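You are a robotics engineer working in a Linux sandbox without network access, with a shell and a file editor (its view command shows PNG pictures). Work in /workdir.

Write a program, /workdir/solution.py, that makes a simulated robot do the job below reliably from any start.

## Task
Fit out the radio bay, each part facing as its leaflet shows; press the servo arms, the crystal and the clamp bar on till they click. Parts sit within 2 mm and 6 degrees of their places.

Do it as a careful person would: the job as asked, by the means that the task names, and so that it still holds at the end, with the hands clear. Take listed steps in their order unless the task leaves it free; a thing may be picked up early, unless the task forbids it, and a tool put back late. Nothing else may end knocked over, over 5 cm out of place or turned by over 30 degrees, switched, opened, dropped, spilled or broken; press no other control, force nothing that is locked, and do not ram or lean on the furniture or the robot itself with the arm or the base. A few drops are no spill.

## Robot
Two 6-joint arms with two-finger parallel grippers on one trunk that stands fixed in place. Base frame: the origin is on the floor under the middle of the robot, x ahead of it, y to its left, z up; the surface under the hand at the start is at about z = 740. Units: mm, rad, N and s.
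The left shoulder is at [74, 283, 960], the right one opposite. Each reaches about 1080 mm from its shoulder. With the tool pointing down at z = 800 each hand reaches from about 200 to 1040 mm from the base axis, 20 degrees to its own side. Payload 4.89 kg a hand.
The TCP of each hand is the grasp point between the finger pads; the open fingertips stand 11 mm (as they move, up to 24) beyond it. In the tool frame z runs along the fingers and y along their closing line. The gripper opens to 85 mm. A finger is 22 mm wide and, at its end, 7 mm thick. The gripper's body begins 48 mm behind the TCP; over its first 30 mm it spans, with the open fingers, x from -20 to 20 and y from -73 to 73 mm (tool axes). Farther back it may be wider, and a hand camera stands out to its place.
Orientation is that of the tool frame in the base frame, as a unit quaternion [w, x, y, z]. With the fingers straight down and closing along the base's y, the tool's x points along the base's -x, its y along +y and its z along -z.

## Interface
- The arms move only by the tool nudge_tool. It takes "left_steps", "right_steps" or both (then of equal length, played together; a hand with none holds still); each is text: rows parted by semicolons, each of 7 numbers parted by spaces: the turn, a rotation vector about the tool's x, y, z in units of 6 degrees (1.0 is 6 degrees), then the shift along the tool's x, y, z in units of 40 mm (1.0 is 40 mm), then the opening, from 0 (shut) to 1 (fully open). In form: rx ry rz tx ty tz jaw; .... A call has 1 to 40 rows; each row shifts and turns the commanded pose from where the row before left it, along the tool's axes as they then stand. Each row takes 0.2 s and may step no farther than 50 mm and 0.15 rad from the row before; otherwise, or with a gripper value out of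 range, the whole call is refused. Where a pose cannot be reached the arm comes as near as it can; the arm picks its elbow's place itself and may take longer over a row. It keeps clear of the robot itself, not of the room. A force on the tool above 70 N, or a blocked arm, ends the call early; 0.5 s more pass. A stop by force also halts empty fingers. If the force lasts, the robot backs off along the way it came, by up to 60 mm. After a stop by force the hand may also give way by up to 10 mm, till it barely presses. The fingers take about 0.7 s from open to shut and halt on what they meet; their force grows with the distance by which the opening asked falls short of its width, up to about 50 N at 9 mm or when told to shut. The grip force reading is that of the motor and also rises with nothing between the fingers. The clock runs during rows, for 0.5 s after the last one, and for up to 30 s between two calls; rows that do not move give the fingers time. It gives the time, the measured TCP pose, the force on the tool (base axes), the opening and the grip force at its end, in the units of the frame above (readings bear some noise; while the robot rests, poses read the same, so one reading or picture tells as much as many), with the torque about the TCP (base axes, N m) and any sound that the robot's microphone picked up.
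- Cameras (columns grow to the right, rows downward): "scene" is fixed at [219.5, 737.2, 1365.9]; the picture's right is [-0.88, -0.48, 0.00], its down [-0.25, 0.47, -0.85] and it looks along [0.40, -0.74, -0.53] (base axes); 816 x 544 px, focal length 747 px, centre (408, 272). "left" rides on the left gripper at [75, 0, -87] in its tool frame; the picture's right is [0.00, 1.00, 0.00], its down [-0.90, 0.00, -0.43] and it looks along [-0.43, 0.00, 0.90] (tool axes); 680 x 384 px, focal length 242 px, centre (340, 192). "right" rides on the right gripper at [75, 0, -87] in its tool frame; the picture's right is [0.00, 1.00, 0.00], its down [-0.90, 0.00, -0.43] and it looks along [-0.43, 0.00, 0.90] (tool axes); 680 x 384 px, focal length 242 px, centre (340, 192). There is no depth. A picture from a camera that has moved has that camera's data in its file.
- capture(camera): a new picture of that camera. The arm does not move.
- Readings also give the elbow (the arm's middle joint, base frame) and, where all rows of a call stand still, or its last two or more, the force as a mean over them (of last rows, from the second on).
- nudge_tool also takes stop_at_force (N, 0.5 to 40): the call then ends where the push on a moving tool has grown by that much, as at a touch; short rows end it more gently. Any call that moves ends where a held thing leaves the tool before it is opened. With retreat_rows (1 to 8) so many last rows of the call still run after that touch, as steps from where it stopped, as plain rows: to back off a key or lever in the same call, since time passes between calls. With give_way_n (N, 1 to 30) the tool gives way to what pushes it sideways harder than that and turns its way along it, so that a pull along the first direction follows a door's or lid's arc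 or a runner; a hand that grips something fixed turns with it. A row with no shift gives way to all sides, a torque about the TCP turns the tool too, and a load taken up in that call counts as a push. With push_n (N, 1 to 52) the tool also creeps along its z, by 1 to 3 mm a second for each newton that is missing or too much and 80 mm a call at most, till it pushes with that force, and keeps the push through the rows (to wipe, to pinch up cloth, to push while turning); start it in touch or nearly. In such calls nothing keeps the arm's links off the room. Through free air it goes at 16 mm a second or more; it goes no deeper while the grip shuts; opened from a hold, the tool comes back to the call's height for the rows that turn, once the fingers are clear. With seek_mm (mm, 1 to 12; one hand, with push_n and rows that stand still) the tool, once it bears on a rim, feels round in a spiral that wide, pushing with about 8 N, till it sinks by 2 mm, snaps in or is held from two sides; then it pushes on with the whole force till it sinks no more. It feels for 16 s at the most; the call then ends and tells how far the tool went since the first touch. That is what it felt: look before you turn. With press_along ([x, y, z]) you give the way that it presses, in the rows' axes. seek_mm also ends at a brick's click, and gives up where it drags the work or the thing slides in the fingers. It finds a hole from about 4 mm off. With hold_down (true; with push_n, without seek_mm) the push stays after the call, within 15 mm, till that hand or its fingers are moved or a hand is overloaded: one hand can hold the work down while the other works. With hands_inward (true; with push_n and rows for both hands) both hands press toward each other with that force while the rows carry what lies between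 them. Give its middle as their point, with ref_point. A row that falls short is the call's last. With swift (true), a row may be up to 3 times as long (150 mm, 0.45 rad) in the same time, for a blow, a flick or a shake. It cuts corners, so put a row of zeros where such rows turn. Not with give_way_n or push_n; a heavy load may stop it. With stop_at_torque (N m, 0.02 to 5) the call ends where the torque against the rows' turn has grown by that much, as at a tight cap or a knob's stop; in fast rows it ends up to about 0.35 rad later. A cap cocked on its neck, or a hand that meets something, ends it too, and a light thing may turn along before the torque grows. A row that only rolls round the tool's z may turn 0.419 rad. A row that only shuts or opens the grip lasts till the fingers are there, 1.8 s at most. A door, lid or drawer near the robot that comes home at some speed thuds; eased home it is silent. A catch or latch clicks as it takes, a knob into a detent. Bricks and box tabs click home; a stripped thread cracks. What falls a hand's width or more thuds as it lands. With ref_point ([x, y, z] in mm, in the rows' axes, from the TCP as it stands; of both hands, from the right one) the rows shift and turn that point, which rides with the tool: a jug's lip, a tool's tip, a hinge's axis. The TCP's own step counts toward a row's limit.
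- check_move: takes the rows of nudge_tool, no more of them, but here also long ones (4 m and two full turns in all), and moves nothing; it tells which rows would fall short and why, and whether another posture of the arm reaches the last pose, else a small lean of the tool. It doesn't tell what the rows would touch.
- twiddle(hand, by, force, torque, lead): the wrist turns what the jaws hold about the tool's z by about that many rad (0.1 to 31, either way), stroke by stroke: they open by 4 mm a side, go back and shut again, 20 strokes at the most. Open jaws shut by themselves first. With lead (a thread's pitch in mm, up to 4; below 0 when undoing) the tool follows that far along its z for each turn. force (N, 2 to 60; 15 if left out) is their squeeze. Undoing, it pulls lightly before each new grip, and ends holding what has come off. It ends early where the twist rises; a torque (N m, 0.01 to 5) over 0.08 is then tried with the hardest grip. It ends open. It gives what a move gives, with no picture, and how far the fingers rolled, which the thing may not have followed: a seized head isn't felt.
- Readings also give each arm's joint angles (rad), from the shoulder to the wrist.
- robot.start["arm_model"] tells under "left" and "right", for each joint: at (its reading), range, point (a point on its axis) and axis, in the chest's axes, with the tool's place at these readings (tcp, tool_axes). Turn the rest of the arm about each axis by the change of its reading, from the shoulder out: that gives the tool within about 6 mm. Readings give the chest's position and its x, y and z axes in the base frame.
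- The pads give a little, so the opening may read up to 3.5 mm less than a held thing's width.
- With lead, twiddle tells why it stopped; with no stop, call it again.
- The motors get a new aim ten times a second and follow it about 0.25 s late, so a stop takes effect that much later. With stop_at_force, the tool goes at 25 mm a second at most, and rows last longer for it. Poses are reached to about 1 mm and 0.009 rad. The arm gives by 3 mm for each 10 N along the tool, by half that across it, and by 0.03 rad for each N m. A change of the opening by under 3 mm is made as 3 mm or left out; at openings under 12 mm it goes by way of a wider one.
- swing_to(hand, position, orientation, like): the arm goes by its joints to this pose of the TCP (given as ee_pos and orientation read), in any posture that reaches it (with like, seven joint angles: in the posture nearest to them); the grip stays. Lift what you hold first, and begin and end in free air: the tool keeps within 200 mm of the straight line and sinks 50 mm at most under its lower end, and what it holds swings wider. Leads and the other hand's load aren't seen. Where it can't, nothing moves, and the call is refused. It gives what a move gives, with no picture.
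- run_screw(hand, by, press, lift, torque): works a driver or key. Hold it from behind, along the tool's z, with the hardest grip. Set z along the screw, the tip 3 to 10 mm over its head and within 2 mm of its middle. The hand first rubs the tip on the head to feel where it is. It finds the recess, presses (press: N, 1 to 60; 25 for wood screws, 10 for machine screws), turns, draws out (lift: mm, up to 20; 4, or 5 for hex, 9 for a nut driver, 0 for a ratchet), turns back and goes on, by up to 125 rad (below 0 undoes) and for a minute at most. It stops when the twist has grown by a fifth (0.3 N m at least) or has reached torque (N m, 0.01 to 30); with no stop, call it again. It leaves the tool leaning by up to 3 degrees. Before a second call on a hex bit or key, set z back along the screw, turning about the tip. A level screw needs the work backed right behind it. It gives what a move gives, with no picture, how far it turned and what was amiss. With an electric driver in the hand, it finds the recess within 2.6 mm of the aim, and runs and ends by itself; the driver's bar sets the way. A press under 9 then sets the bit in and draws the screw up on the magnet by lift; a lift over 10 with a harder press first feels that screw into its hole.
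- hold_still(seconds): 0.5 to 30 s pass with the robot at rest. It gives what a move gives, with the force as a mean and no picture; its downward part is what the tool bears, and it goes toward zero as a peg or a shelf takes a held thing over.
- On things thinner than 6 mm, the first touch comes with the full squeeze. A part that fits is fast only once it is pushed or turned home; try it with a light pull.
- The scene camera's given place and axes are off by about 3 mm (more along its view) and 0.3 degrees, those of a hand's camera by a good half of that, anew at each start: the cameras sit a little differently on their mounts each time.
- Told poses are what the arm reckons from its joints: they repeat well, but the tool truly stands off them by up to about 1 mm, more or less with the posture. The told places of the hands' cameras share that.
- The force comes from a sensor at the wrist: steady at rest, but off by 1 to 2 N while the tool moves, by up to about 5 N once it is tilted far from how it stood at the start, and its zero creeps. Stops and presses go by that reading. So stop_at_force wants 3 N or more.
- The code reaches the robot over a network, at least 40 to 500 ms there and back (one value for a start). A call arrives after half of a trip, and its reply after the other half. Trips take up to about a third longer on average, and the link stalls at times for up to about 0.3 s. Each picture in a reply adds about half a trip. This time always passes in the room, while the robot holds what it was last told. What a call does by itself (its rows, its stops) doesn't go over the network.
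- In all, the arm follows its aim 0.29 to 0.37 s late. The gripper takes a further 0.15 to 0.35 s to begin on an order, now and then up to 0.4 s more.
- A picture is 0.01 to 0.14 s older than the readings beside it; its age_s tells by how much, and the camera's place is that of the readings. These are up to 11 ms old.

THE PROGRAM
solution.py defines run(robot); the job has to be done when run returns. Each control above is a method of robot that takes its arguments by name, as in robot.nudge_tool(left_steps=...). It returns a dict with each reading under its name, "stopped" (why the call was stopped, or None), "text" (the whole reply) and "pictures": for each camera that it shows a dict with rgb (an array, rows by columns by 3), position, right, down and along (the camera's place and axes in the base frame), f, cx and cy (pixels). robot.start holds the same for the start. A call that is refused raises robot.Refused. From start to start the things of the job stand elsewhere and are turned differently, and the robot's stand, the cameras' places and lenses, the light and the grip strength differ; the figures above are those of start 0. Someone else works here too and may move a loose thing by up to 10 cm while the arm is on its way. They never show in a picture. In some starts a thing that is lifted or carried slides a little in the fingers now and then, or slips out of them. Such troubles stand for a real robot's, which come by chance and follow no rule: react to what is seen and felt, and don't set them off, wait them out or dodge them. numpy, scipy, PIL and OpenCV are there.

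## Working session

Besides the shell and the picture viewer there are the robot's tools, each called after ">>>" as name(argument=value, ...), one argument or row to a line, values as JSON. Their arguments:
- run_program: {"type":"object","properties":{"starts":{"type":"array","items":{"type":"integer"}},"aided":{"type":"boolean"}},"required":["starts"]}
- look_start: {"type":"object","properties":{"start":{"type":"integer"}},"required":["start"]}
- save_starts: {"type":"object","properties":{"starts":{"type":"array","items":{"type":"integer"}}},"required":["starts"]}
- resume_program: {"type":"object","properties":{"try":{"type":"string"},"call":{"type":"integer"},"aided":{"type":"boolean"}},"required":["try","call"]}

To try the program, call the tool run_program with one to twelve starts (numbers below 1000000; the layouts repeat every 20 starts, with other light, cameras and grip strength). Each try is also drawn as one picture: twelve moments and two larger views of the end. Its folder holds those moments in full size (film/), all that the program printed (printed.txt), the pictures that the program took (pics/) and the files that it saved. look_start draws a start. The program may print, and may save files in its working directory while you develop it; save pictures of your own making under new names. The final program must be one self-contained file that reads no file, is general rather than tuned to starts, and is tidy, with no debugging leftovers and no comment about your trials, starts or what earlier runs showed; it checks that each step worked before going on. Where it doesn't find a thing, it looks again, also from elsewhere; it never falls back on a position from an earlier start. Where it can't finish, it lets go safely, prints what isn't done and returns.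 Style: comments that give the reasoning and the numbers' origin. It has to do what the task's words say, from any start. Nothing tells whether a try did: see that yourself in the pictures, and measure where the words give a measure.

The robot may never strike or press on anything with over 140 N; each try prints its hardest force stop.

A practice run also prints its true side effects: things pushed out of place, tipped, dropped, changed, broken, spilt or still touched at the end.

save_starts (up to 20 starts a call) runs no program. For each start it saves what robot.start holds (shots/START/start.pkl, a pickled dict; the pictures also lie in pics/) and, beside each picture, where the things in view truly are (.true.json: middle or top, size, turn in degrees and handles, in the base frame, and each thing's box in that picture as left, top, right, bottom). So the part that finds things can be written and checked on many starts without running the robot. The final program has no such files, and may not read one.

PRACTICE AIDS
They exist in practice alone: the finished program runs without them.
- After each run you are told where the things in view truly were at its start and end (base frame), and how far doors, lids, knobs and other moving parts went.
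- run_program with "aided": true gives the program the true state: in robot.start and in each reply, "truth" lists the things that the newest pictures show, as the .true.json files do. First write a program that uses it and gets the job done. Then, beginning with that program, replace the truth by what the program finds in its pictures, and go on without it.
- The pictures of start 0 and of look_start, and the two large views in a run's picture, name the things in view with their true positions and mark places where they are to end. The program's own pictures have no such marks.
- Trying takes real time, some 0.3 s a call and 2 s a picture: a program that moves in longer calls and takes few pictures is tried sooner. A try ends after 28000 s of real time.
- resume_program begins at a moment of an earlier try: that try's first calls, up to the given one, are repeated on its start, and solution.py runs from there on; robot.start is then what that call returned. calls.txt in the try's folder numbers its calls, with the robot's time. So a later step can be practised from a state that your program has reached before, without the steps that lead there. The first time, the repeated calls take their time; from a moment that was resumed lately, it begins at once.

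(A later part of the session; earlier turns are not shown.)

```bash
cd /workdir && wc -l src/* && cat src/10_geometry.py src/20_models.py
```

```text
  187 src/10_geometry.py
  170 src/20_models.py
  251 src/30_views.py
  178 src/35_finding.py
  142 src/40_hand.py
  196 src/50_planning.py
  459 src/60_job.py
 1583 total
from contextlib import suppress
from copy import copy
from dataclasses import dataclass
from functools import cached_property, lru_cache
from itertools import islice, product

import cv2
import numpy as np
from scipy import ndimage
from scipy.spatial import ConvexHull
from scipy.spatial.transform import Rotation

# ------------------------------------------------------------------------------------------------
# Poses: 4 x 4 matrices, mm. Angles are degrees unless a name says otherwise.
# ------------------------------------------------------------------------------------------------

TABLE = 740.0  # height of the table top, from the robot's data sheet


def shift(x=0.0, y=0.0, z=0.0):
    pose = np.eye(4)
    pose[:3, 3] = x, y, z
    return pose


def turn(x=0.0, y=0.0, z=0.0):
    """A turn by this rotation vector."""
    pose = np.eye(4)
    pose[:3, :3] = Rotation.from_rotvec([x, y, z], degrees=True).as_matrix()
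    return pose


def inv(pose):
    return np.linalg.inv(pose)


def apply(pose, points):
    return np.asarray(points, float) @ pose[:3, :3].T + pose[:3, 3]


def rotvec(pose):
    return Rotation.from_matrix(pose[:3, :3]).as_rotvec(degrees=True)


def twist(pose):
    """Shift and rotation vector of a pose, as six numbers."""
    return np.r_[pose[:3, 3], rotvec(pose)]


def from_twist(six):
    return shift(*six[:3]) @ turn(*six[3:])


def apart(a, b):
    """Distance and angle between two poses."""
    six = twist(inv(a) @ b)
    return np.linalg.norm(six[:3]), np.linalg.norm(six[3:])


def heading(vector):
    return np.degrees(np.arctan2(vector[1], vector[0]))


def flattened(pose, level):
    """The pose set upright at the height of another."""
    return shift(*pose[:2, 3], level[2, 3]) @ turn(z=heading(pose[:3, 0]))


def wrap(angle):
    return (angle + 180.0) % 360.0 - 180.0


DOWN = turn(y=180)  # fingers down, closing along the base's y, the camera on the robot's side


# ------------------------------------------------------------------------------------------------
# Shapes: every thing is a set of painted convex solids. They serve both to predict outlines in a
# picture and to keep the hand clear of things.
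# ------------------------------------------------------------------------------------------------

(PALE, BLACK, BLUE, BRASS, YELLOW, ORANGE, TEAL, RED, WOOD, BROWN,
 GREEN, WHITE, STEEL, SHADE, VEIL) = range(15)
NOTHING = -1  # a ray that meets no solid; VEIL marks solids that hide things but are not matched


class Solid:
    """The convex hull of some points, with its planes and with samples along its edges."""

    def __init__(self, points, paint):
        hull = ConvexHull(points)
        self.paint = paint
        self.corners = hull.points[hull.vertices]
        self.centre = (self.corners.min(0) + self.corners.max(0)) / 2
        self.radius = np.linalg.norm(self.corners - self.centre, axis=1).max()
        self.planes = hull.equations[np.unique(hull.equations.round(5), axis=0, return_index=True)[1]]
        self.triangles, self.normals = hull.points[hull.simplices], hull.equations[:, :3]
        samples = []
        for i, neighbours in enumerate(hull.neighbors):
            for k, j in enumerate(neighbours):
                one, other = hull.equations[[i, j], :3]
                if j > i and one @ other < 0.99999:
                    a, b = hull.points[np.delete(hull.simplices[i], k)]
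                    length = np.linalg.norm(b - a)
                    count = max(1, round(length / (1.5 if length < 60 else 3.0)))
                    for part in (np.arange(count) + 0.5) / count:
                        samples.append(np.r_[a + part * (b - a), (b - a) / count, one, other])
        self.edges = np.array(samples)  # point, its stretch of the edge, and the normals of the two faces


def box(xs, ys, zs, paint):
    """xs, ys, zs: from and to, or one number for a half width about zero."""
    spans = [(-s, s) if np.isscalar(s) else s for s in (xs, ys, zs)]
    return Solid([(x, y, z) for x in spans[0] for y in spans[1] for z in spans[2]], paint)


def lathe(x, y, profile, paint):
    """A round solid with an upright axis; profile lists (radius, z)."""
    angles = np.arange(20) * np.pi / 10
    return Solid([(x + r * np.cos(a), y + r * np.sin(a), z) for r, z in profile for a in angles], paint)


def rod(x, y, radius, zs, paint):
    return lathe(x, y, [(radius, z) for z in zs], paint)


def rounded(half_x, half_y, zs, radius, paint):
    """A box with all its edges rounded."""
    steps = np.radians([0, 22.5, 45, 67.5, 90] if radius > 2 else [0, 45, 90])
    ball = np.array([(np.cos(a) * np.cos(b), np.sin(a) * np.cos(b), np.sin(b)) for a in steps for b in steps])
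    corner = np.array([half_x, half_y, (zs[1] - zs[0]) / 2]) - radius + radius * ball
    signs = [(x, y, z) for x in (-1, 1) for y in (-1, 1) for z in (-1, 1)]
    return Solid(np.vstack([corner * s for s in signs]) + [0, 0, (zs[0] + zs[1]) / 2], paint)


def frame(x, y, inner, wall, zs, paint):
    """Four walls round an opening with the half widths inner."""
    a, b = inner
    return [box((x + s * a, x + s * (a + wall)), (y - b - wall, y + b + wall), zs, paint) for s in (-1, 1)] + \
           [box((x - a, x + a), (y + s * b, y + s * (b + wall)), zs, paint) for s in (-1, 1)]


class Shape:
    def __init__(self, solids):
        self.solids = solids
        self.paints = np.array([s.paint for s in solids])
        self.corners = np.vstack([s.corners for s in solids])
        self.low, self.high = self.corners.min(0), self.corners.max(0)
        self.centre = (self.low + self.high) / 2
        self.radius = np.linalg.norm(self.corners - self.centre, axis=1).max()
        self.edges = np.vstack([s.edges for s in solids])
        self.owner = np.concatenate([np.full(len(s.edges), i) for i, s in enumerate(solids)])

    @cached_property
    def surface(self):
        """Points spread evenly over the outside: the points, normals, paints, and each one's area."""
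        triangles = np.vstack([s.triangles for s in self.solids])
        normals = np.vstack([s.normals for s in self.solids])
        paints = np.concatenate([np.full(len(s.normals), s.paint) for s in self.solids])
        sides = triangles[:, 1:] - triangles[:, :1]
        areas = np.linalg.norm(np.cross(sides[:, 0], sides[:, 1]), axis=1) / 2 * (paints != VEIL)
        dice = np.random.default_rng(0)
        picks = dice.choice(len(areas), 4000, p=areas / areas.sum())
        points = np.einsum("nk,nkd->nd", dice.dirichlet([1, 1, 1], len(picks)), triangles[picks])
        bare = np.flatnonzero(self.distance(points + 0.02 * normals[picks]) > 0)[:700]
        return points[bare], normals[picks[bare]], paints[picks[bare]], areas.sum() / (bare[-1] + 1)

    def cast(self, eye, rays):
        """For unit rays from eye (own frame): distance to the first solid met, and its index."""
        depth = np.full(len(rays), np.inf)
        index = np.full(len(rays), NOTHING)
        for i, solid in enumerate(self.solids):
            to = solid.centre - eye
            near = np.flatnonzero(to @ to - (rays @ to) ** 2 < solid.radius ** 2)
            if len(near):
                slope = rays[near] @ solid.planes[:, :3].T
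                slope[slope == 0] = 1e-12
                reach = -(solid.planes[:, :3] @ eye + solid.planes[:, 3]) / slope
                enter = np.where(slope < 0, reach, -np.inf).max(1)
                leave = np.where(slope > 0, reach, np.inf).min(1)
                hit = (enter < leave) & (enter > 0) & (enter < depth[near])
                depth[near[hit]], index[near[hit]] = enter[hit], i
        return depth, index

    def distance(self, points, but=None):
        """How far points (own frame) are outside the solids, but for those of one paint; below
        zero inside. Off a corner it tells too little."""
        return np.min([(points @ s.planes[:, :3].T + s.planes[:, 3]).max(1) for s in self.solids if s.paint != but], axis=0)


# ------------------------------------------------------------------------------------------------
# The kit and the hand. Sizes are measured on the things; a part's origin is the middle of its
# underside, with y along its length. The bay's x runs from the posts toward the servo cut-outs.
# ------------------------------------------------------------------------------------------------

SIGNS = (-1, 1)
DECK = 42.3  # top of the bay's deck
SHAFT_Y, SLOT_Y = 10.0, -12.0  # the servo's shaft and the receiver's crystal slot, off the middle
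SERVO_XS, RECEIVER_X, PACK_X = (12.0, 57.0, 102.0), -38.0, -97.0

SERVO = Shape(
    [rounded(10, 20, (0, 37.2), 1.7, BLACK), box(8.9, 26.9, (25.1, 28), BLACK),
     rod(0, SHAFT_Y, 7.5, (37.2, 40.1), BLUE), lathe(0, SHAFT_Y, [(2.8, 40.1), (2.8, 44.2), (2, 45)], BRASS)]
    + [rod(a * 5, b * 23.9, 1.7, (28, 28.3), BRASS) for a in SIGNS for b in SIGNS]
    + [box((a * 10, a * 10.1), 16, (5, 20.7), STEEL) for a in SIGNS])

RECEIVER = Shape(
    [rounded(15, 23, (0, 18.4), 1.4, TEAL), box(12.45, (-1.35, 10.5), (18.4, 18.5), WHITE),
     box(12, (13, 22), (18.4, 19.2), BLACK), box(3.8, (SLOT_Y - 6.6, SLOT_Y + 6.6), (18.4, 18.45), SHADE)])

PACK = Shape([rounded(14.2, 25.75, (0, 29), 6, YELLOW)])

CRYSTAL = Shape([rounded(2.95, 5.8, (0, 11.2), 1, STEEL), rounded(3.55, 6.6, (10.2, 22.8), 0.6, ORANGE)])

ARM = Shape(
    [rod(0, 0, 5.7, (0.3, 5.5), STEEL)]  # the hub's side looks grey
    + [rod(0, 0, 5.7, zs, WHITE) for zs in ((0.05, 0.3), (5.5, 9.4))] + [rod(0, 0, 3, (0, 0.05), SHADE)]
    + [Solid([(a * x, b * y, z) for x, y in ((3.65, 4), (2.55, 17.8), (1.55, 18.8)) for a in SIGNS
              for z in (5.5, 9.2)], WHITE) for b in SIGNS]
    + [rod(0, b * y, 0.8, (9.2, 9.25), SHADE) for b in SIGNS for y in (9.5, 13, 16.5)])

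BAR = Shape([box(6.8, 43, (0, 7.75), BLUE)] + [rod(0, b * 35.5, 3.15, (7.75, 7.8), SHADE) for b in SIGNS])


def bay_shape():
    # Only the upper rims of the cut-outs show as clean edges, so the deck is modelled as a skin.
    skin = (DECK - 0.3, DECK)
    xs = [-127.2] + [x + s * 10.75 for x in SERVO_XS for s in SIGNS] + [127.2]
    solids = [box((xs[k], xs[k + 1]), 20.75, skin, WOOD) for k in (0, 2, 4, 6)]
    solids += [box(123.2, 43.75, (5, skin[0]), SHADE), box(138, 61, (0, 5), VEIL)]
    solids += frame(RECEIVER_X, 0, (15.7, 23.7), 3.7, (DECK, 47.5), BLACK)
    solids += frame(PACK_X, 0, (15.2, 26.7), 3.6, (DECK, 49.4), BLACK)
    for s in SIGNS:
        solids += [box(127.2, (s * 20.75, s * 43.75), skin, WOOD),
                   box((s * 127.2, s * 123.2), 43.75, (5, skin[0]), WOOD),
                   box(127.8, (s * 43.75, s * 48), (5, 43.8), RED),
                   rod(PACK_X, s * 35.5, 4.5, (DECK, 71.6), BRASS),
                   lathe(PACK_X, s * 35.5, [(2.55, 71.6), (2.55, 80.4), (0.8, 82.9)], BRASS)]
    return Shape(solids)


BAY = bay_shape()

PEG_XS, BLOCK_X = (-82.5, -47.5, -12.5), 82.5  # where the board holds the arms and the bar
BOARD = Shape([box(102.5, 46, (0, 7.65), BROWN)] + [rod(x, 0, 4.5, (7.65, 19.9), BROWN) for x in PEG_XS]
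              + [box((23, 37), 10, (7.65, 15), BROWN)]
              + [box((BLOCK_X - 7, BLOCK_X + 7), (s * 20, s * 30), (7.65, 18.1), BROWN) for s in SIGNS])

TRAY = Shape([box(52, 137, (0, 2), GREEN)] + frame(0, 0, (52, 137), 3, (0, 35), GREEN))

# The leaflet on its easel, from the middle of its foot, with 20 mm to spare at the sides.
LEAFLET_WIDTH, LEAFLET_LENGTH, LEAFLET_SLOPE = 420, 305, 60
LEAFLET = Shape([Solid([(x, s * (LEAFLET_WIDTH / 2 + 20), z) for x, z in ((0, 0), (155, 268), (200, 0))
                        for s in SIGNS], VEIL)])

# Room that an arm keeps out of: the trunk; the other arm, from its TCP; and from the tray's
# middle, the other job's motor stand to its right and leaflet behind it.
TRUNK = Shape([box((-100, 170), 600, (0, 1100), VEIL)])
PARKED = Shape([box((-450, 80), 75, (-25, 450), VEIL)])
BEYOND_TRAY = Shape([box((-150, 400), (-500, -130), (0, 190), VEIL),
                     Solid([(x, y, z) for x, z in ((175, 0), (330, 270), (400, 0)) for y in (-500, 0)], VEIL)])

UPRIGHT, OVERTURNED = np.eye(4), turn(y=180)
ON_SIDE, ON_END = (turn(y=90), turn(y=-90)), (turn(x=90), turn(x=-90))


class Hold:
    """Where a part can be pinched: along which of its axes, and the box whose faces take the pads."""

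    def __init__(self, axis, xs, ys, zs):
        corners = box(xs, ys, zs, VEIL).corners
        low, high = corners.min(0), corners.max(0)
        self.axis, self.centre, self.half = axis, (low + high) / 2, (high - low) / 2
        self.width = 2 * self.half[axis]
        self.face = np.stack(np.meshgrid(*np.linspace(low, high, 11).T), -1).reshape(-1, 3)


@dataclass(eq=False)
class Kind:
    name: str
    shape: Shape
    keys: tuple  # the paints that give it away
    rests: tuple = (UPRIGHT,)  # the ways it can lie, the usual one first
    holds: tuple = ()  # the first one leaves the part free to go into its place
    entry: float = 0.0  # how high over its seat it meets the rim of its place
    yaws: tuple = (0,)  # the turns that leave it facing the same
    clicks: bool = False


bay_kind, board_kind, tray_kind = Kind("bay", BAY, (RED,)), Kind("board", BOARD, (BROWN,)), Kind("tray", TRAY, (GREEN,))
ANY_WAY = (UPRIGHT, *ON_SIDE, *ON_END, OVERTURNED)
servo = Kind("servo", SERVO, (BLUE, BLACK), ANY_WAY,
             (Hold(0, 10, 11, (27.5, 37.2)), Hold(1, 8.9, 26.9, (25.1, 28))), 25.1)
receiver = Kind("receiver", RECEIVER, (TEAL,), ANY_WAY,
                (Hold(0, 15, 11, (7.5, 17)), Hold(1, 11, 23, (2, 17))), 5.2)
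pack = Kind("pack", PACK, (YELLOW,), (UPRIGHT, ON_END[0]),
            (Hold(0, 14.2, 11, (9.5, 23)), Hold(1, 8, 25.75, (6, 23))), 7.1, (0, 180))
crystal = Kind("crystal", CRYSTAL, (ORANGE,), (ON_SIDE[0], UPRIGHT, ON_END[0], OVERTURNED),
               (Hold(1, 3.5, 6.6, (13, 22.8)), Hold(0, 3.55, 6.6, (10.5, 22.8))), 7.6, (0, 180), True)
arm = Kind("servo arm", ARM, (WHITE,), (UPRIGHT, OVERTURNED, ON_SIDE[0]),
           (Hold(0, 5.7, 1.5, (2.5, 9.4)), Hold(2, 4, 4, (0, 9.4)), Hold(1, 1.5, 18.8, (5.5, 9.2))), 4.5, (0, 180), True)
bar = Kind("clamp bar", BAR, (BLUE,), (UPRIGHT, ON_SIDE[0]),
           (Hold(0, 6.8, 11, (2.5, 7.75)), Hold(2, 6.8, 11, (0, 7.75))), 11.0, (0, 180), True)


@dataclass(eq=False)
class Place:
    kind: Kind
    seat: np.ndarray  # the part's pose when home, in the bay or on its host
    host: "Place" = None
    found: np.ndarray = None  # once filled: the part's pose in the bay, as measured
    checked: bool = False  # whether that part was seen to sit right


def leaflet_steps():
    """The places in the order of the leaflet's steps. The middle servo faces the other way."""
    servos = [Place(servo, shift(x, 0, DECK - servo.entry) @ turn(z=yaw)) for x, yaw in zip(SERVO_XS, (0, 180, 0))]
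    arms = [Place(arm, shift(0, SHAFT_Y, 40.6), host) for host in servos]
    radio = Place(receiver, shift(RECEIVER_X, 0, DECK))
    return [*servos, *arms, radio, Place(crystal, shift(0, SLOT_Y, 10.85), radio),
            Place(pack, shift(PACK_X, 0, DECK)), Place(bar, shift(PACK_X, 0, 72.3))]


PAD_WIDTH, PAD_THICKNESS, PAD_LENGTH = 21.8, 6.8, 37.6


def fingertip(gap):
    """How far the fingertips stand beyond the TCP: they swing on links of 57.5 mm, from 24 mm
    when shut to 11 mm when open."""
    return np.sqrt(57.5 ** 2 - (gap / 2 - 5.5) ** 2) - 33.2


@lru_cache(None)
def gripper(gap):
    """The hand in its tool frame. Only the pads are exact; the rest errs on the large side."""
    half, tip = gap / 2, fingertip(gap)
    corner = [(PAD_WIDTH / 2 - 4.5 + 4.5 * np.cos(a), tip - 4.5 + 4.5 * np.sin(a)) for a in np.radians([0, 30, 60, 90])]
    solids = [Solid([(a * x, s * y, z) for x, z in corner + [(PAD_WIDTH / 2, tip - PAD_LENGTH)] for a in SIGNS
                     for y in (half, half + PAD_THICKNESS)], BLACK) for s in SIGNS]
    knuckle, elbow = (half + 7.7, tip - 44.5), (half + 25.6, tip - 51)
    ring = [(np.cos(a), np.sin(a)) for a in np.arange(8) * np.pi / 4]
    for width, ends, radius in ((8, [(half + 9, tip - 12), (half + 10, tip - 40)], 5), (14, [knuckle, elbow], 7),
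                                (20, [knuckle, (13.2, -77.5)], 7), (14, [elbow, (64, -82)], 8)):
        solids += [Solid([(a * width, s * (y + radius * c), z + radius * d) for a in SIGNS for y, z in ends
                          for c, d in ring], VEIL) for s in SIGNS]
    return Shape(solids + [box(20, 30, (-70, -48), VEIL), rod(0, 0, 40, (-240, -62), VEIL)])


# Each paint's colour where the table shows as TABLE_RGB, and how far its tint and its brightness
# (a logarithm) stray with light, shade and grain. SHADE is the inside of a hole, of any tint.
TABLE_RGB = np.array([165.0, 158.0, 143.0])
PALETTE = {PALE: ((140, 134, 120), 0.02, 0.4), BLACK: ((36, 34, 32), 0.055, 0.33),
           BLUE: ((37, 55, 96), 0.025, 0.3), BRASS: ((88, 62, 18), 0.05, 0.33),
           YELLOW: ((138, 113, 28), 0.02, 0.25), ORANGE: ((138, 73, 30), 0.03, 0.27),
           TEAL: ((38, 61, 62), 0.03, 0.28), RED: ((92, 34, 33), 0.035, 0.27),
           WOOD: ((132, 109, 79), 0.015, 0.24), BROWN: ((78, 59, 43), 0.02, 0.25),
           GREEN: ((40, 75, 42), 0.04, 0.35), WHITE: ((145, 142, 136), 0.02, 0.35),
           STEEL: ((100, 97, 92), 0.035, 0.33), SHADE: ((24, 23, 21), 0.5, 0.4)}
```

```bash
cd /workdir && cat src/30_views.py
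```

```text
# ------------------------------------------------------------------------------------------------
# Pictures
# ------------------------------------------------------------------------------------------------

# The hand camera in the tool frame, from the data sheet: columns are right, down, along, place.
MOUNT = np.array([[0.0, -0.9026, -0.4305, 75.0],
                  [1.0, 0.0, 0.0, 0.0],
                  [0.0, -0.4305, 0.9026, -87.0],
                  [0.0, 0.0, 0.0, 1.0]])
MOUNT[:3, :3] = Rotation.from_matrix(MOUNT[:3, :3]).as_matrix()


def camera_pose(picture):
    pose = shift(*picture["position"])
    axes = np.column_stack([picture["right"], picture["down"], picture["along"]])
    pose[:3, :3] = Rotation.from_matrix(axes).as_matrix()
    return pose


def table_colour(rgb):
    """The colour of the table, which is the large, nearly grey area in a picture's upper half.
    Where it is burnt out, its tint is taken from its shadows and its level from its dimmest channel."""
    pixels = rgb[:rgb.shape[0] * 5 // 9:2, ::2].reshape(-1, 3).astype(float)
    grey = pixels[np.ptp(pixels, axis=1) < 0.3 * pixels.max(1)]
    colour = np.percentile(grey, 65, axis=0)
    if colour.max() < 250:
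        return colour
    unburnt = grey[(grey.max(1) < 250) & (grey.max(1) > 225)]
    tint = np.median(unburnt, axis=0) if len(unburnt) > 50 else TABLE_RGB
    return tint / tint.min() * (colour.min() if colour.min() < 250 else 265.0)


def colour_features(colours):
    """Redness, blueness and brightness of colours given relative to the table's; shade changes
    mainly the last. The added 0.1 calms the grain in dark areas."""
    red, green, blue = np.moveaxis(colours, -1, 0)
    level = np.maximum(red + green + blue, 0) / 3 + 0.1
    return np.stack([(red - green) / level, (blue - green) / level, np.log(level)], axis=-1)


class View:
    """A picture with its camera, and with the hand that hides a part of it."""

    def __init__(self, picture, pose, white, tool, gap):
        self.pose, self.tool, self.white, self.lights = pose, tool, white, (1.0,)
        self.f = picture["f"]
        self.middle = np.array([picture["cx"], picture["cy"]]) - 0.5  # pixel centres are whole numbers
        self.size = np.array(picture["rgb"].shape[1::-1])
        self.colours = cv2.GaussianBlur(picture["rgb"].astype(np.float32) / np.float32(white), (0, 0), 0.6)
        self.fingers = (gripper(round(gap * 2) / 2), tool)

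    def shaded(self):
        """The same view, judged for what lies between the fingers: they keep up to three quarters
        of the light off it."""
        view = copy(self)
        view.lights = (1.0, 0.55, 0.3)
        view.__dict__.pop("odds", None)
        return view

    def judge(self, colours):
        """For each paint, how it fares against the one that goes best with a colour: 0 to 1."""
        features = colour_features(colours)
        like = np.zeros(features.shape[:-1] + (len(PALETTE),), np.float32)
        for (paint, (rgb, tint_spread, level_spread)), light in product(PALETTE.items(), self.lights):
            typical = colour_features(np.minimum(light * np.array(rgb) / TABLE_RGB, 255 / self.white))
            # Sheen washes a colour out by a fifth or so, but hardly changes its hue.
            strength = np.hypot(*typical[:2])
            scale = np.diag(1 / np.array([tint_spread + 0.2 * strength, tint_spread + 0.025 * strength, level_spread]))
            off = (features - np.float32(typical)) @ np.float32(turn(z=heading(typical))[:3, :3] @ scale)
            like[..., paint] = np.maximum(like[..., paint], 1 / (1 + np.einsum("...k,...k", off, off) / 6))
        like = np.square(np.square(like))
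        return np.minimum(like / np.maximum(like[..., :SHADE].max(-1, keepdims=True), 0.02), 1)

    @cached_property
    def odds(self):
        return self.judge(self.colours)

    @cached_property
    def clear(self):
        """The pixels that the hand doesn't hide."""
        return self.expect([]) == NOTHING

    def expect(self, things):
        """The paint that each pixel should show, worked out for every third one."""
        columns, rows = np.meshgrid(*(np.arange(1.0, n + 1, 3) for n in self.size))
        paints = self.cast(np.column_stack([columns.ravel(), rows.ravel()]), things)[3].reshape(rows.shape)
        return paints.repeat(3, 0).repeat(3, 1)[:self.size[1], :self.size[0]]

    def project(self, points):
        local = apply(inv(self.pose), points)
        return self.middle + self.f * local[..., :2] / np.maximum(local[..., 2:], 1.0)

    def inside(self, pixels, margin=1):
        return ((pixels >= margin) & (pixels <= self.size - 1 - margin)).all(-1)

    def rays(self, pixels):
        local = np.concatenate([(pixels - self.middle) / self.f, np.ones(pixels.shape[:-1] + (1,))], -1)
        return local @ self.pose[:3, :3].T / np.linalg.norm(local, axis=-1, keepdims=True)

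    def on_level(self, pixels, z):
        """Where the rays through pixels meet the height z."""
        rays, eye = self.rays(np.asarray(pixels, float)), self.pose[:3, 3]
        return eye + rays * (z - eye[2]) / np.minimum(rays[..., 2:], -1e-3)

    def cast(self, pixels, things):
        """What pixels show of things (shape, pose): depth, number of the thing and solid, paint."""
        rays = self.rays(pixels)
        depth = np.full(len(rays), np.inf)
        thing, solid, paint = np.full((3, len(rays)), NOTHING)
        for number, (shape, pose) in enumerate([*things, self.fingers]):
            found, index = shape.cast(apply(inv(pose), self.pose[:3, 3]), rays @ pose[:3, :3])
            nearer = found < depth
            depth[nearer], thing[nearer], solid[nearer] = found[nearer], number, index[nearer]
            paint[nearer] = shape.paints[index[nearer]]
        return depth, thing, solid, paint


def sample(image, pixels):
    """Bilinear samples; pixels has two axes before the last."""
    spots = pixels.astype(np.float32)
    return cv2.remap(image, spots[..., 0], spots[..., 1], cv2.INTER_LINEAR, borderMode=cv2.BORDER_REPLICATE)


def gains(view, shape, poses):
    """For many poses at once: by how many pixels the shape's right paints outnumber the wrong."""
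    points, normals, paints, area = shape.surface
    local = np.float32(inv(view.pose) @ poses)
    seen = local[:, :3, :3] @ np.float32(points.T) + local[:, :3, 3:]
    depth = np.maximum(seen[:, 2], 10)
    covered = np.maximum(-(seen * (local[:, :3, :3] @ np.float32(normals.T))).sum(1), 0) / depth ** 3
    column, row = (np.rint(view.middle[k] + view.f * seen[:, k] / depth).astype(int) for k in (0, 1))
    inside = (column >= 0) & (column < view.size[0]) & (row >= 0) & (row < view.size[1])
    column, row = column * inside, row * inside
    votes = (2 * view.odds[row, column, paints] - 1) * (inside & view.clear[row, column])
    return (covered * votes).sum(1) * area * view.f ** 2


def search(views, shape, seeds, spread, axes=np.eye(4), rounds=5):
    """The pose near one of the seeds that covers the right paints best. spread: how far to look,
    along and about these axes. Each round scatters the best so far half as widely as the last."""
    dice = np.random.default_rng(0)
    best = np.array(seeds)
    for scale in 0.5 ** np.arange(rounds):
        poses = best[np.arange(360) % len(best)]
        six = dice.uniform(-scale, scale, (len(poses), 6)) * spread
        six[:len(best)] = 0
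        pivots = poses[:, :3, :3] @ shape.centre + poses[:, :3, 3]
        poses[:, :3, :3] = Rotation.from_rotvec(six[:, 3:] @ axes[:3, :3].T, degrees=True).as_matrix() @ poses[:, :3, :3]
        poses[:, :3, 3] = pivots + six[:, :3] @ axes[:3, :3].T - poses[:, :3, :3] @ shape.centre
        scores = sum(gains(view, shape, poses) for view in views)
        best = poses[np.argsort(-scores)[:12]]
    return best[0], scores.max()


def agreement(view, shape, pose, others):
    """How much of the shape's near side is in sight, and how well its paints agree there; 0 to 1."""
    points, normals, paints, _ = shape.surface
    sight = apply(inv(pose), view.pose[:3, 3]) - points
    distance = np.linalg.norm(sight, axis=1)
    weights = np.maximum((sight * normals).sum(1), 0) / distance
    pixels = view.project(apply(pose, points))
    seen = np.flatnonzero((weights > 0) & view.inside(pixels))
    seen = seen[view.cast(pixels[seen], [(shape, pose), *others])[0] > distance[seen] - 1.0]
    column, row = np.rint(pixels[seen]).astype(int).T
    total = weights[seen].sum() + 1e-9
    return total / (weights.sum() + 1e-9), weights[seen] @ view.odds[row, column, paints[seen]] / total


def outline(view, shape, pose, others):
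    """The points where the shape's paint should change in the picture. Gives for each the point
    (own frame), its weight, its pixel, the outward normal in the picture and the paints on both sides."""
    eye = apply(inv(pose), view.pose[:3, 3])
    to_eye = eye - shape.edges[:, :3]
    facing = [(to_eye * shape.edges[:, k:k + 3]).sum(1) > 0 for k in (6, 9)]
    keep = np.flatnonzero((facing[0] != facing[1]) & (shape.paints[shape.owner] != VEIL))
    keep = keep[view.inside(view.project(apply(pose, shape.edges[keep, :3])), 4)]
    edges, owner = shape.edges[keep], shape.owner[keep]
    pixels = view.project(apply(pose, edges[:, :3]))
    along = view.project(apply(pose, edges[:, :3] + edges[:, 3:6])) - pixels
    lengths = np.linalg.norm(along, axis=1) + 1e-9
    normals = along[:, ::-1] * [1, -1] / lengths[:, None]
    outward = view.project(apply(pose, edges[:, :3] + 0.1 * (edges[:, 6:9] + edges[:, 9:12]))) - pixels
    normals *= np.sign((normals * outward).sum(1, keepdims=True))
    things = [(shape, pose), *others]
    _, thing, solid, inner = view.cast(pixels - normals, things)
    depth, _, _, outer = view.cast(pixels + normals, things)
    good = (thing == 0) & (solid == owner) & (outer != inner) & (outer != VEIL)
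    good &= depth > np.linalg.norm(to_eye[keep], axis=1) - 2.0  # not the rim of something nearer
    weights = np.minimum(lengths / 2, 1)  # samples less than 2 px apart tell nothing new
    return edges[good, :3], weights[good], pixels[good], normals[good], inner[good], outer[good]


def find_edges(view, pixels, normals, inner, outer, reach):
    """Along each normal: the offset (px) of the step from the inner paint to the outer, and how
    much to trust it."""
    offsets = np.arange(-reach - 3, reach + 3.01, 0.5)
    colours = sample(view.colours, pixels[:, None] + offsets[None, :, None] * normals[:, None])
    odds = view.judge(colours)
    rows = np.arange(len(pixels))
    own = odds[rows, :, inner]
    unknown = np.isin(outer, (NOTHING, SHADE))[:, None]
    beyond = np.where(unknown, 1 - 0.9 * own, odds[rows, :, outer] * (1 - 0.5 * own))
    step = np.zeros(own.shape)
    step[:, 1:-1] = np.linalg.norm(colours[:, 2:] - colours[:, :-2], axis=-1)
    # The paints are judged 1.5 and 2.5 px to each side, where the blur has faded.
    score = step[:, 6:-6] * (np.maximum(own[:, 3:-9], own[:, 1:-11]) + 0.02)
    score *= np.maximum(beyond[:, 9:-3], beyond[:, 11:-1]) + 0.1
    score *= np.exp(-0.5 * (offsets[6:-6] / reach) ** 2)
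    best = score.argmax(1) + 6
    for _ in range(2):  # climb to the very top of the step, then take its centre of mass
        best = np.clip(best + step[rows[:, None], best[:, None] + [-1, 0, 1]].argmax(1) - 1, 4, len(offsets) - 5)
    around = best[:, None] + np.arange(-3, 4)
    mass = np.maximum(step[rows[:, None], around] - 0.5 * step[rows, best][:, None], 0) + 1e-9
    return (mass * offsets[around]).sum(1) / mass.sum(1), np.clip(score.max(1) / 0.04, 0, 1)


def fit(views, shape, pose, slack, others=(), reaches=(6, 4, 2.5, 2, 2), axes=np.eye(4)):
    """Moves a shape till its outline lies on the edges in the views. slack: how far it may be off,
    along and about these axes. Gives the pose and the share of the outline that was found."""
    start, moved, share = pose, np.zeros(6), 0.0
    pivot, axes = apply(pose, shape.centre), axes[:3, :3]
    slack = np.asarray(slack, float) + 1e-4
    for reach in reaches:
        rows, misses, trusts, total = [], [], [], 0.0
        for view in views:
            points, weights, pixels, normals, inner, outer = outline(view, shape, pose, others)
            if len(points):
                miss, trust = find_edges(view, pixels, normals, inner, outer, reach)
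                world = apply(pose, points)
                lever = world - apply(pose, shape.centre)
                motions = list(axes.T) + [np.cross(axis, lever) * np.pi / 180 for axis in axes.T]
                rows.append(np.column_stack([((view.project(world + 0.01 * m) - pixels) * normals).sum(1) * 100
                                             for m in motions]))
                misses.append(miss)
                trusts.append(trust * weights)
                total += weights.sum()
        if not rows:
            return start, 0.0
        rows, misses, trusts = np.vstack(rows), np.concatenate(misses), np.concatenate(trusts)
        step = np.zeros(6)
        for width in np.geomspace(reach, max(0.5, reach / 5), 6):
            # Neighbouring samples err together, so each counts as if it were good to 1 px only.
            weights = trusts / (1 + ((misses - rows @ step) / width) ** 2) ** 2
            step = np.linalg.solve(rows.T * weights @ rows + np.diag(slack ** -2),
                                   rows.T @ (weights * misses) - moved / slack ** 2)
        moved += step
        pose = shift(*(pivot + axes @ moved[:3])) @ turn(*(axes @ moved[3:])) @ shift(*-pivot) @ start
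        share = trusts @ (np.abs(misses - rows @ step) < 1.0) / total
    return pose, share
```

```bash
cd /workdir && cat src/35_finding.py
```

```text
# ------------------------------------------------------------------------------------------------
# Finding things
# ------------------------------------------------------------------------------------------------

CLEAN, SURE, LIKELY = 0.7, 0.55, 0.3  # qualities: a clean match has 0.6 to 0.9, a chance one 0.2 at most


def middle(shape, pose):
    return apply(pose, shape.centre)


def laid(shape, rest, place, yaw):
    """The shape at rest with its middle over this place and its underside at that height."""
    pose = turn(z=yaw) @ rest
    return shift(*(place - np.r_[middle(shape, pose)[:2], apply(pose, shape.corners)[:, 2].min()])) @ pose


def spun(shape, pose, angle):
    """The pose turned about the upright through the shape's middle."""
    pivot = middle(shape, pose)
    return shift(*pivot) @ turn(z=angle) @ shift(*-pivot) @ pose


def floors(place, things):
    """The heights that a part near a place (x, y) may lie at, the most widespread first."""
    grid = np.array([(x, y, -300.0) for x in range(-12, 13, 3) for y in range(-12, 13, 3)])
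    eye, rays = np.r_[place, TABLE + 300], grid / np.linalg.norm(grid, axis=1, keepdims=True)
    levels = np.full(len(rays), TABLE)
    for shape, pose in things:
        levels = np.maximum(levels, eye[2] + rays[:, 2] * shape.cast(apply(inv(pose), eye), rays @ pose[:3, :3])[0])
    found = []
    while len(levels) >= 8 and len(found) < 3:
        alike = np.abs(levels[:, None] - levels) < 1.5
        group = alike[alike.sum(1).argmax()]
        if group.sum() >= 8:
            found.append(np.median(levels[group]))
        levels = levels[~group]
    return found


def nearby(things, shape, pose, reach=150):
    return [(s, p) for s, p in things
            if np.linalg.norm(middle(s, p) - middle(shape, pose)) < s.radius + shape.radius + reach]


def patches(view, kind, things):
    """Patches of a kind's paints that the known things don't explain: x, y and area (mm2)."""
    expected = view.expect(things)
    for paint in kind.keys:
        explained = ndimage.binary_dilation((expected == paint) | (expected == VEIL) | ~view.clear, iterations=3)
        mask = ndimage.binary_opening((view.odds[..., paint] > 0.6) & ~explained, np.ones((2, 2)))
        _, _, stats, centres = cv2.connectedComponentsWithStats(np.uint8(mask))
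        # A patch is taken to lie on what its ray meets: the table or a known thing.
        levels = np.maximum(view.pose[2, 3] + np.minimum(view.rays(centres)[:, 2], -1e-3) * view.cast(centres, things)[0], TABLE)
        for count, centre, level in zip(stats[1:, cv2.CC_STAT_AREA], centres[1:], levels[1:]):
            place = view.on_level(centre, level + kind.shape.centre[2])
            area = count * (apply(inv(view.pose), place)[2] / view.f) ** 2
            if count >= 8 and area < 3 * kind.shape.radius ** 2 and 200 < place[0] < 1000 and abs(place[1]) < 600:
                yield place[0], place[1], area


def quality(views, shape, pose, things):
    """How well both paints and outline agree, 0 to 1, over the views that show the shape."""
    weights, marks = [0.05], [0.0]
    for view in views:
        seen, agree = agreement(view, shape, pose, things)
        _, lengths, pixels, normals, inner, outer = outline(view, shape, pose, things)
        if seen > 0.2 and len(pixels) > 10:
            miss, trust = find_edges(view, pixels, normals, inner, outer, 2.5)
            weights.append(seen ** 2)
            marks.append(agree * np.average(trust * (np.abs(miss) < 1.5), weights=lengths))
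    return np.average(marks, weights=weights)


def best_views(views, place):
    views = [view for view in views if view.inside(view.project(place))]
    return sorted(views, key=lambda view: np.linalg.norm(view.pose[:3, 3] - place))[:4]


def track(views, shape, pose, things, spread=8, angle=6):
    """Finds a shape near a pose, as if slid on its support. Gives its pose and the quality."""
    views, things = best_views(views, middle(shape, pose)), nearby(things, shape, pose)
    if not views:
        return pose, 0.0
    guesses = pose, search(views, shape, [pose], [spread, spread, 0, 0, 0, angle])[0]
    fits = [fit(views, shape, guess, [4, 4, 0, 0, 0, 6], things, reaches=(4, 2.5, 2))[0] for guess in guesses]
    return best([(p, quality(views, shape, p, things)) for p in fits])


def weighed(kind, trial, things):
    """A trial (pose, quality) marked down by how unlikely it is that a part lies so: in an unusual
    way, aslant with nothing to lean on, or sunk or afloat by more than the 1.5 mm of measuring."""
    pose, mark = trial
    points = apply(pose, kind.shape.surface[0])
    gap = min([np.inf] + [shape.distance(apply(inv(at), points), but=SHADE).min() for shape, at in things if shape is not LEAFLET])
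    if pose[2, :3] @ kind.rests[0][2, :3] < 0.99:
        mark *= 0.92 if np.abs(pose[2, :3]).max() > 0.99 else 0.78 if gap < 2 else 0.6
    return pose, mark * 0.85 ** max(abs(min(gap, points[:, 2].min() - TABLE)) - 1.5, 0) if kind.holds else mark


def propped(views, kind, pose, things):
    """Like track, for a part that may lean on something; that takes two views."""
    shape = kind.shape
    views, things = best_views(views, middle(shape, pose)), nearby(things, shape, pose)
    if len(views) < 2:
        return pose, 0.0
    seeds = [shift(z=z) @ pose for z in (0, -6, 6, 12)]
    pose, _ = search(views, shape, [search(views, shape, seeds, [8, 8, 6, 35, 35, 20])[0]], [3, 3, 3, 12, 12, 8])
    pose, _ = fit(views, shape, pose, [3, 3, 3, 8, 8, 6], things, reaches=(4, 2.5, 2, 2))
    return weighed(kind, (pose, 0.92 * quality(views, shape, pose, things)), things)  # freedom flatters a match


def best(trials):
    return max(trials, key=lambda trial: trial[1])


def locate(views, kind, place, things):
    """The pose and quality of a kind that lies somehow near a place (x, y)."""
    shape = kind.shape
    views, spread = best_views(views, np.r_[place, TABLE]), max(12, shape.radius / 2)
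    trials = [(shift(*place, TABLE), 0.0)]
    for floor, rest in product(floors(place, things) if kind.holds else [TABLE], kind.rests if views else ()):
        # Paints alone hardly tell which way a thing points, so the outline picks among four ways.
        ways = [search(views, shape, [laid(shape, rest, np.r_[place, floor], way + yaw) for yaw in (-30, 0, 30)],
                       [spread, spread, 0, 0, 0, 15]) for way in (0, 90, 180, 270)]
        for pose, gain in ways:
            if gain > 0.5 * best(ways)[1]:
                trials.append(weighed(kind, track(views, shape, pose, things), things))
                note("trial", kind.name, floor, upward(pose), middle(shape, trials[-1][0]), trials[-1][1], trials[-1][1])
        if best(trials)[1] > CLEAN:
            return best(trials)
    likeliest = sorted(trials, key=lambda trial: -trial[1])[:3]
    trials += [propped(views, kind, pose, things) for pose, mark in likeliest if mark > 0.15 and kind.holds]
    note("propped", [(middle(shape, p), p[2, :3], m) for p, m in trials[-3:] if m > 0.2])
    return best(trials)


def find(views, kind, count, things):
    """Up to count poses of a kind that isn't among the known things."""
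    spots = np.array([spot for view in views for spot in patches(view, kind, things)]).reshape(-1, 3)
    shape, found = kind.shape, []
    for _ in range(20):
        if not len(spots) or sum(mark > SURE for _, mark in found) == count:
            break
        near = np.linalg.norm(spots[:, None, :2] - spots[:, :2], axis=-1) < max(15, 0.6 * shape.radius)
        cluster = near[(near @ np.sqrt(spots[:, 2])).argmax()]
        pose, mark = locate(views, kind, np.average(spots[cluster, :2], 0, spots[cluster, 2]), things)
        spots = spots[~cluster]
        taken = [(shape, p) for p, _ in found] + [thing for thing in things if thing[0] is shape]
        if mark > LIKELY and all(np.linalg.norm(middle(*thing) - middle(shape, pose)) > 15 for thing in taken):
            found.append((pose, mark))
            spots = spots[np.linalg.norm(spots[:, :2] - middle(shape, pose)[:2], axis=1) > shape.radius]
    return [pose for pose, _ in sorted(found, key=lambda trial: -trial[1])[:count]]


def find_leaflet(views):
    """Sweeps a plane with the leaflet's slope through the room till the print on it falls in the
    same place in all views."""
    step = 5.0
    across, up = np.meshgrid(np.arange(-400, 480, step), np.arange(10, LEAFLET_LENGTH, step))
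    face = apply(turn(y=-LEAFLET_SLOPE), np.stack([up, across, 0 * up], -1))
    prints = []
    for view in views:
        level = np.log(view.colours.mean(-1) + 0.1)
        detail = cv2.GaussianBlur(level, (0, 0), 1.2) - cv2.GaussianBlur(level, (0, 0), 5)
        prints.append(np.tanh(15 * detail) * ndimage.binary_erosion(view.clear, iterations=8))
    most, found = 0.0, None
    for foot in np.arange(650, 1000, step):
        for yaw in range(-12, 13, 2):
            pose = shift(foot, 0, TABLE) @ turn(z=yaw)
            seen = np.array([sample(p, view.project(apply(pose, face))) for p, view in zip(prints, views)])
            match = (seen.sum(0) ** 2 - (seen ** 2).sum(0)).sum(0)
            windows = np.convolve(match, np.ones(int(LEAFLET_WIDTH / step)), "same")
            if windows.max() > most:
                most, found = windows.max(), pose @ shift(y=across[0, windows.argmax()])
    return found
```

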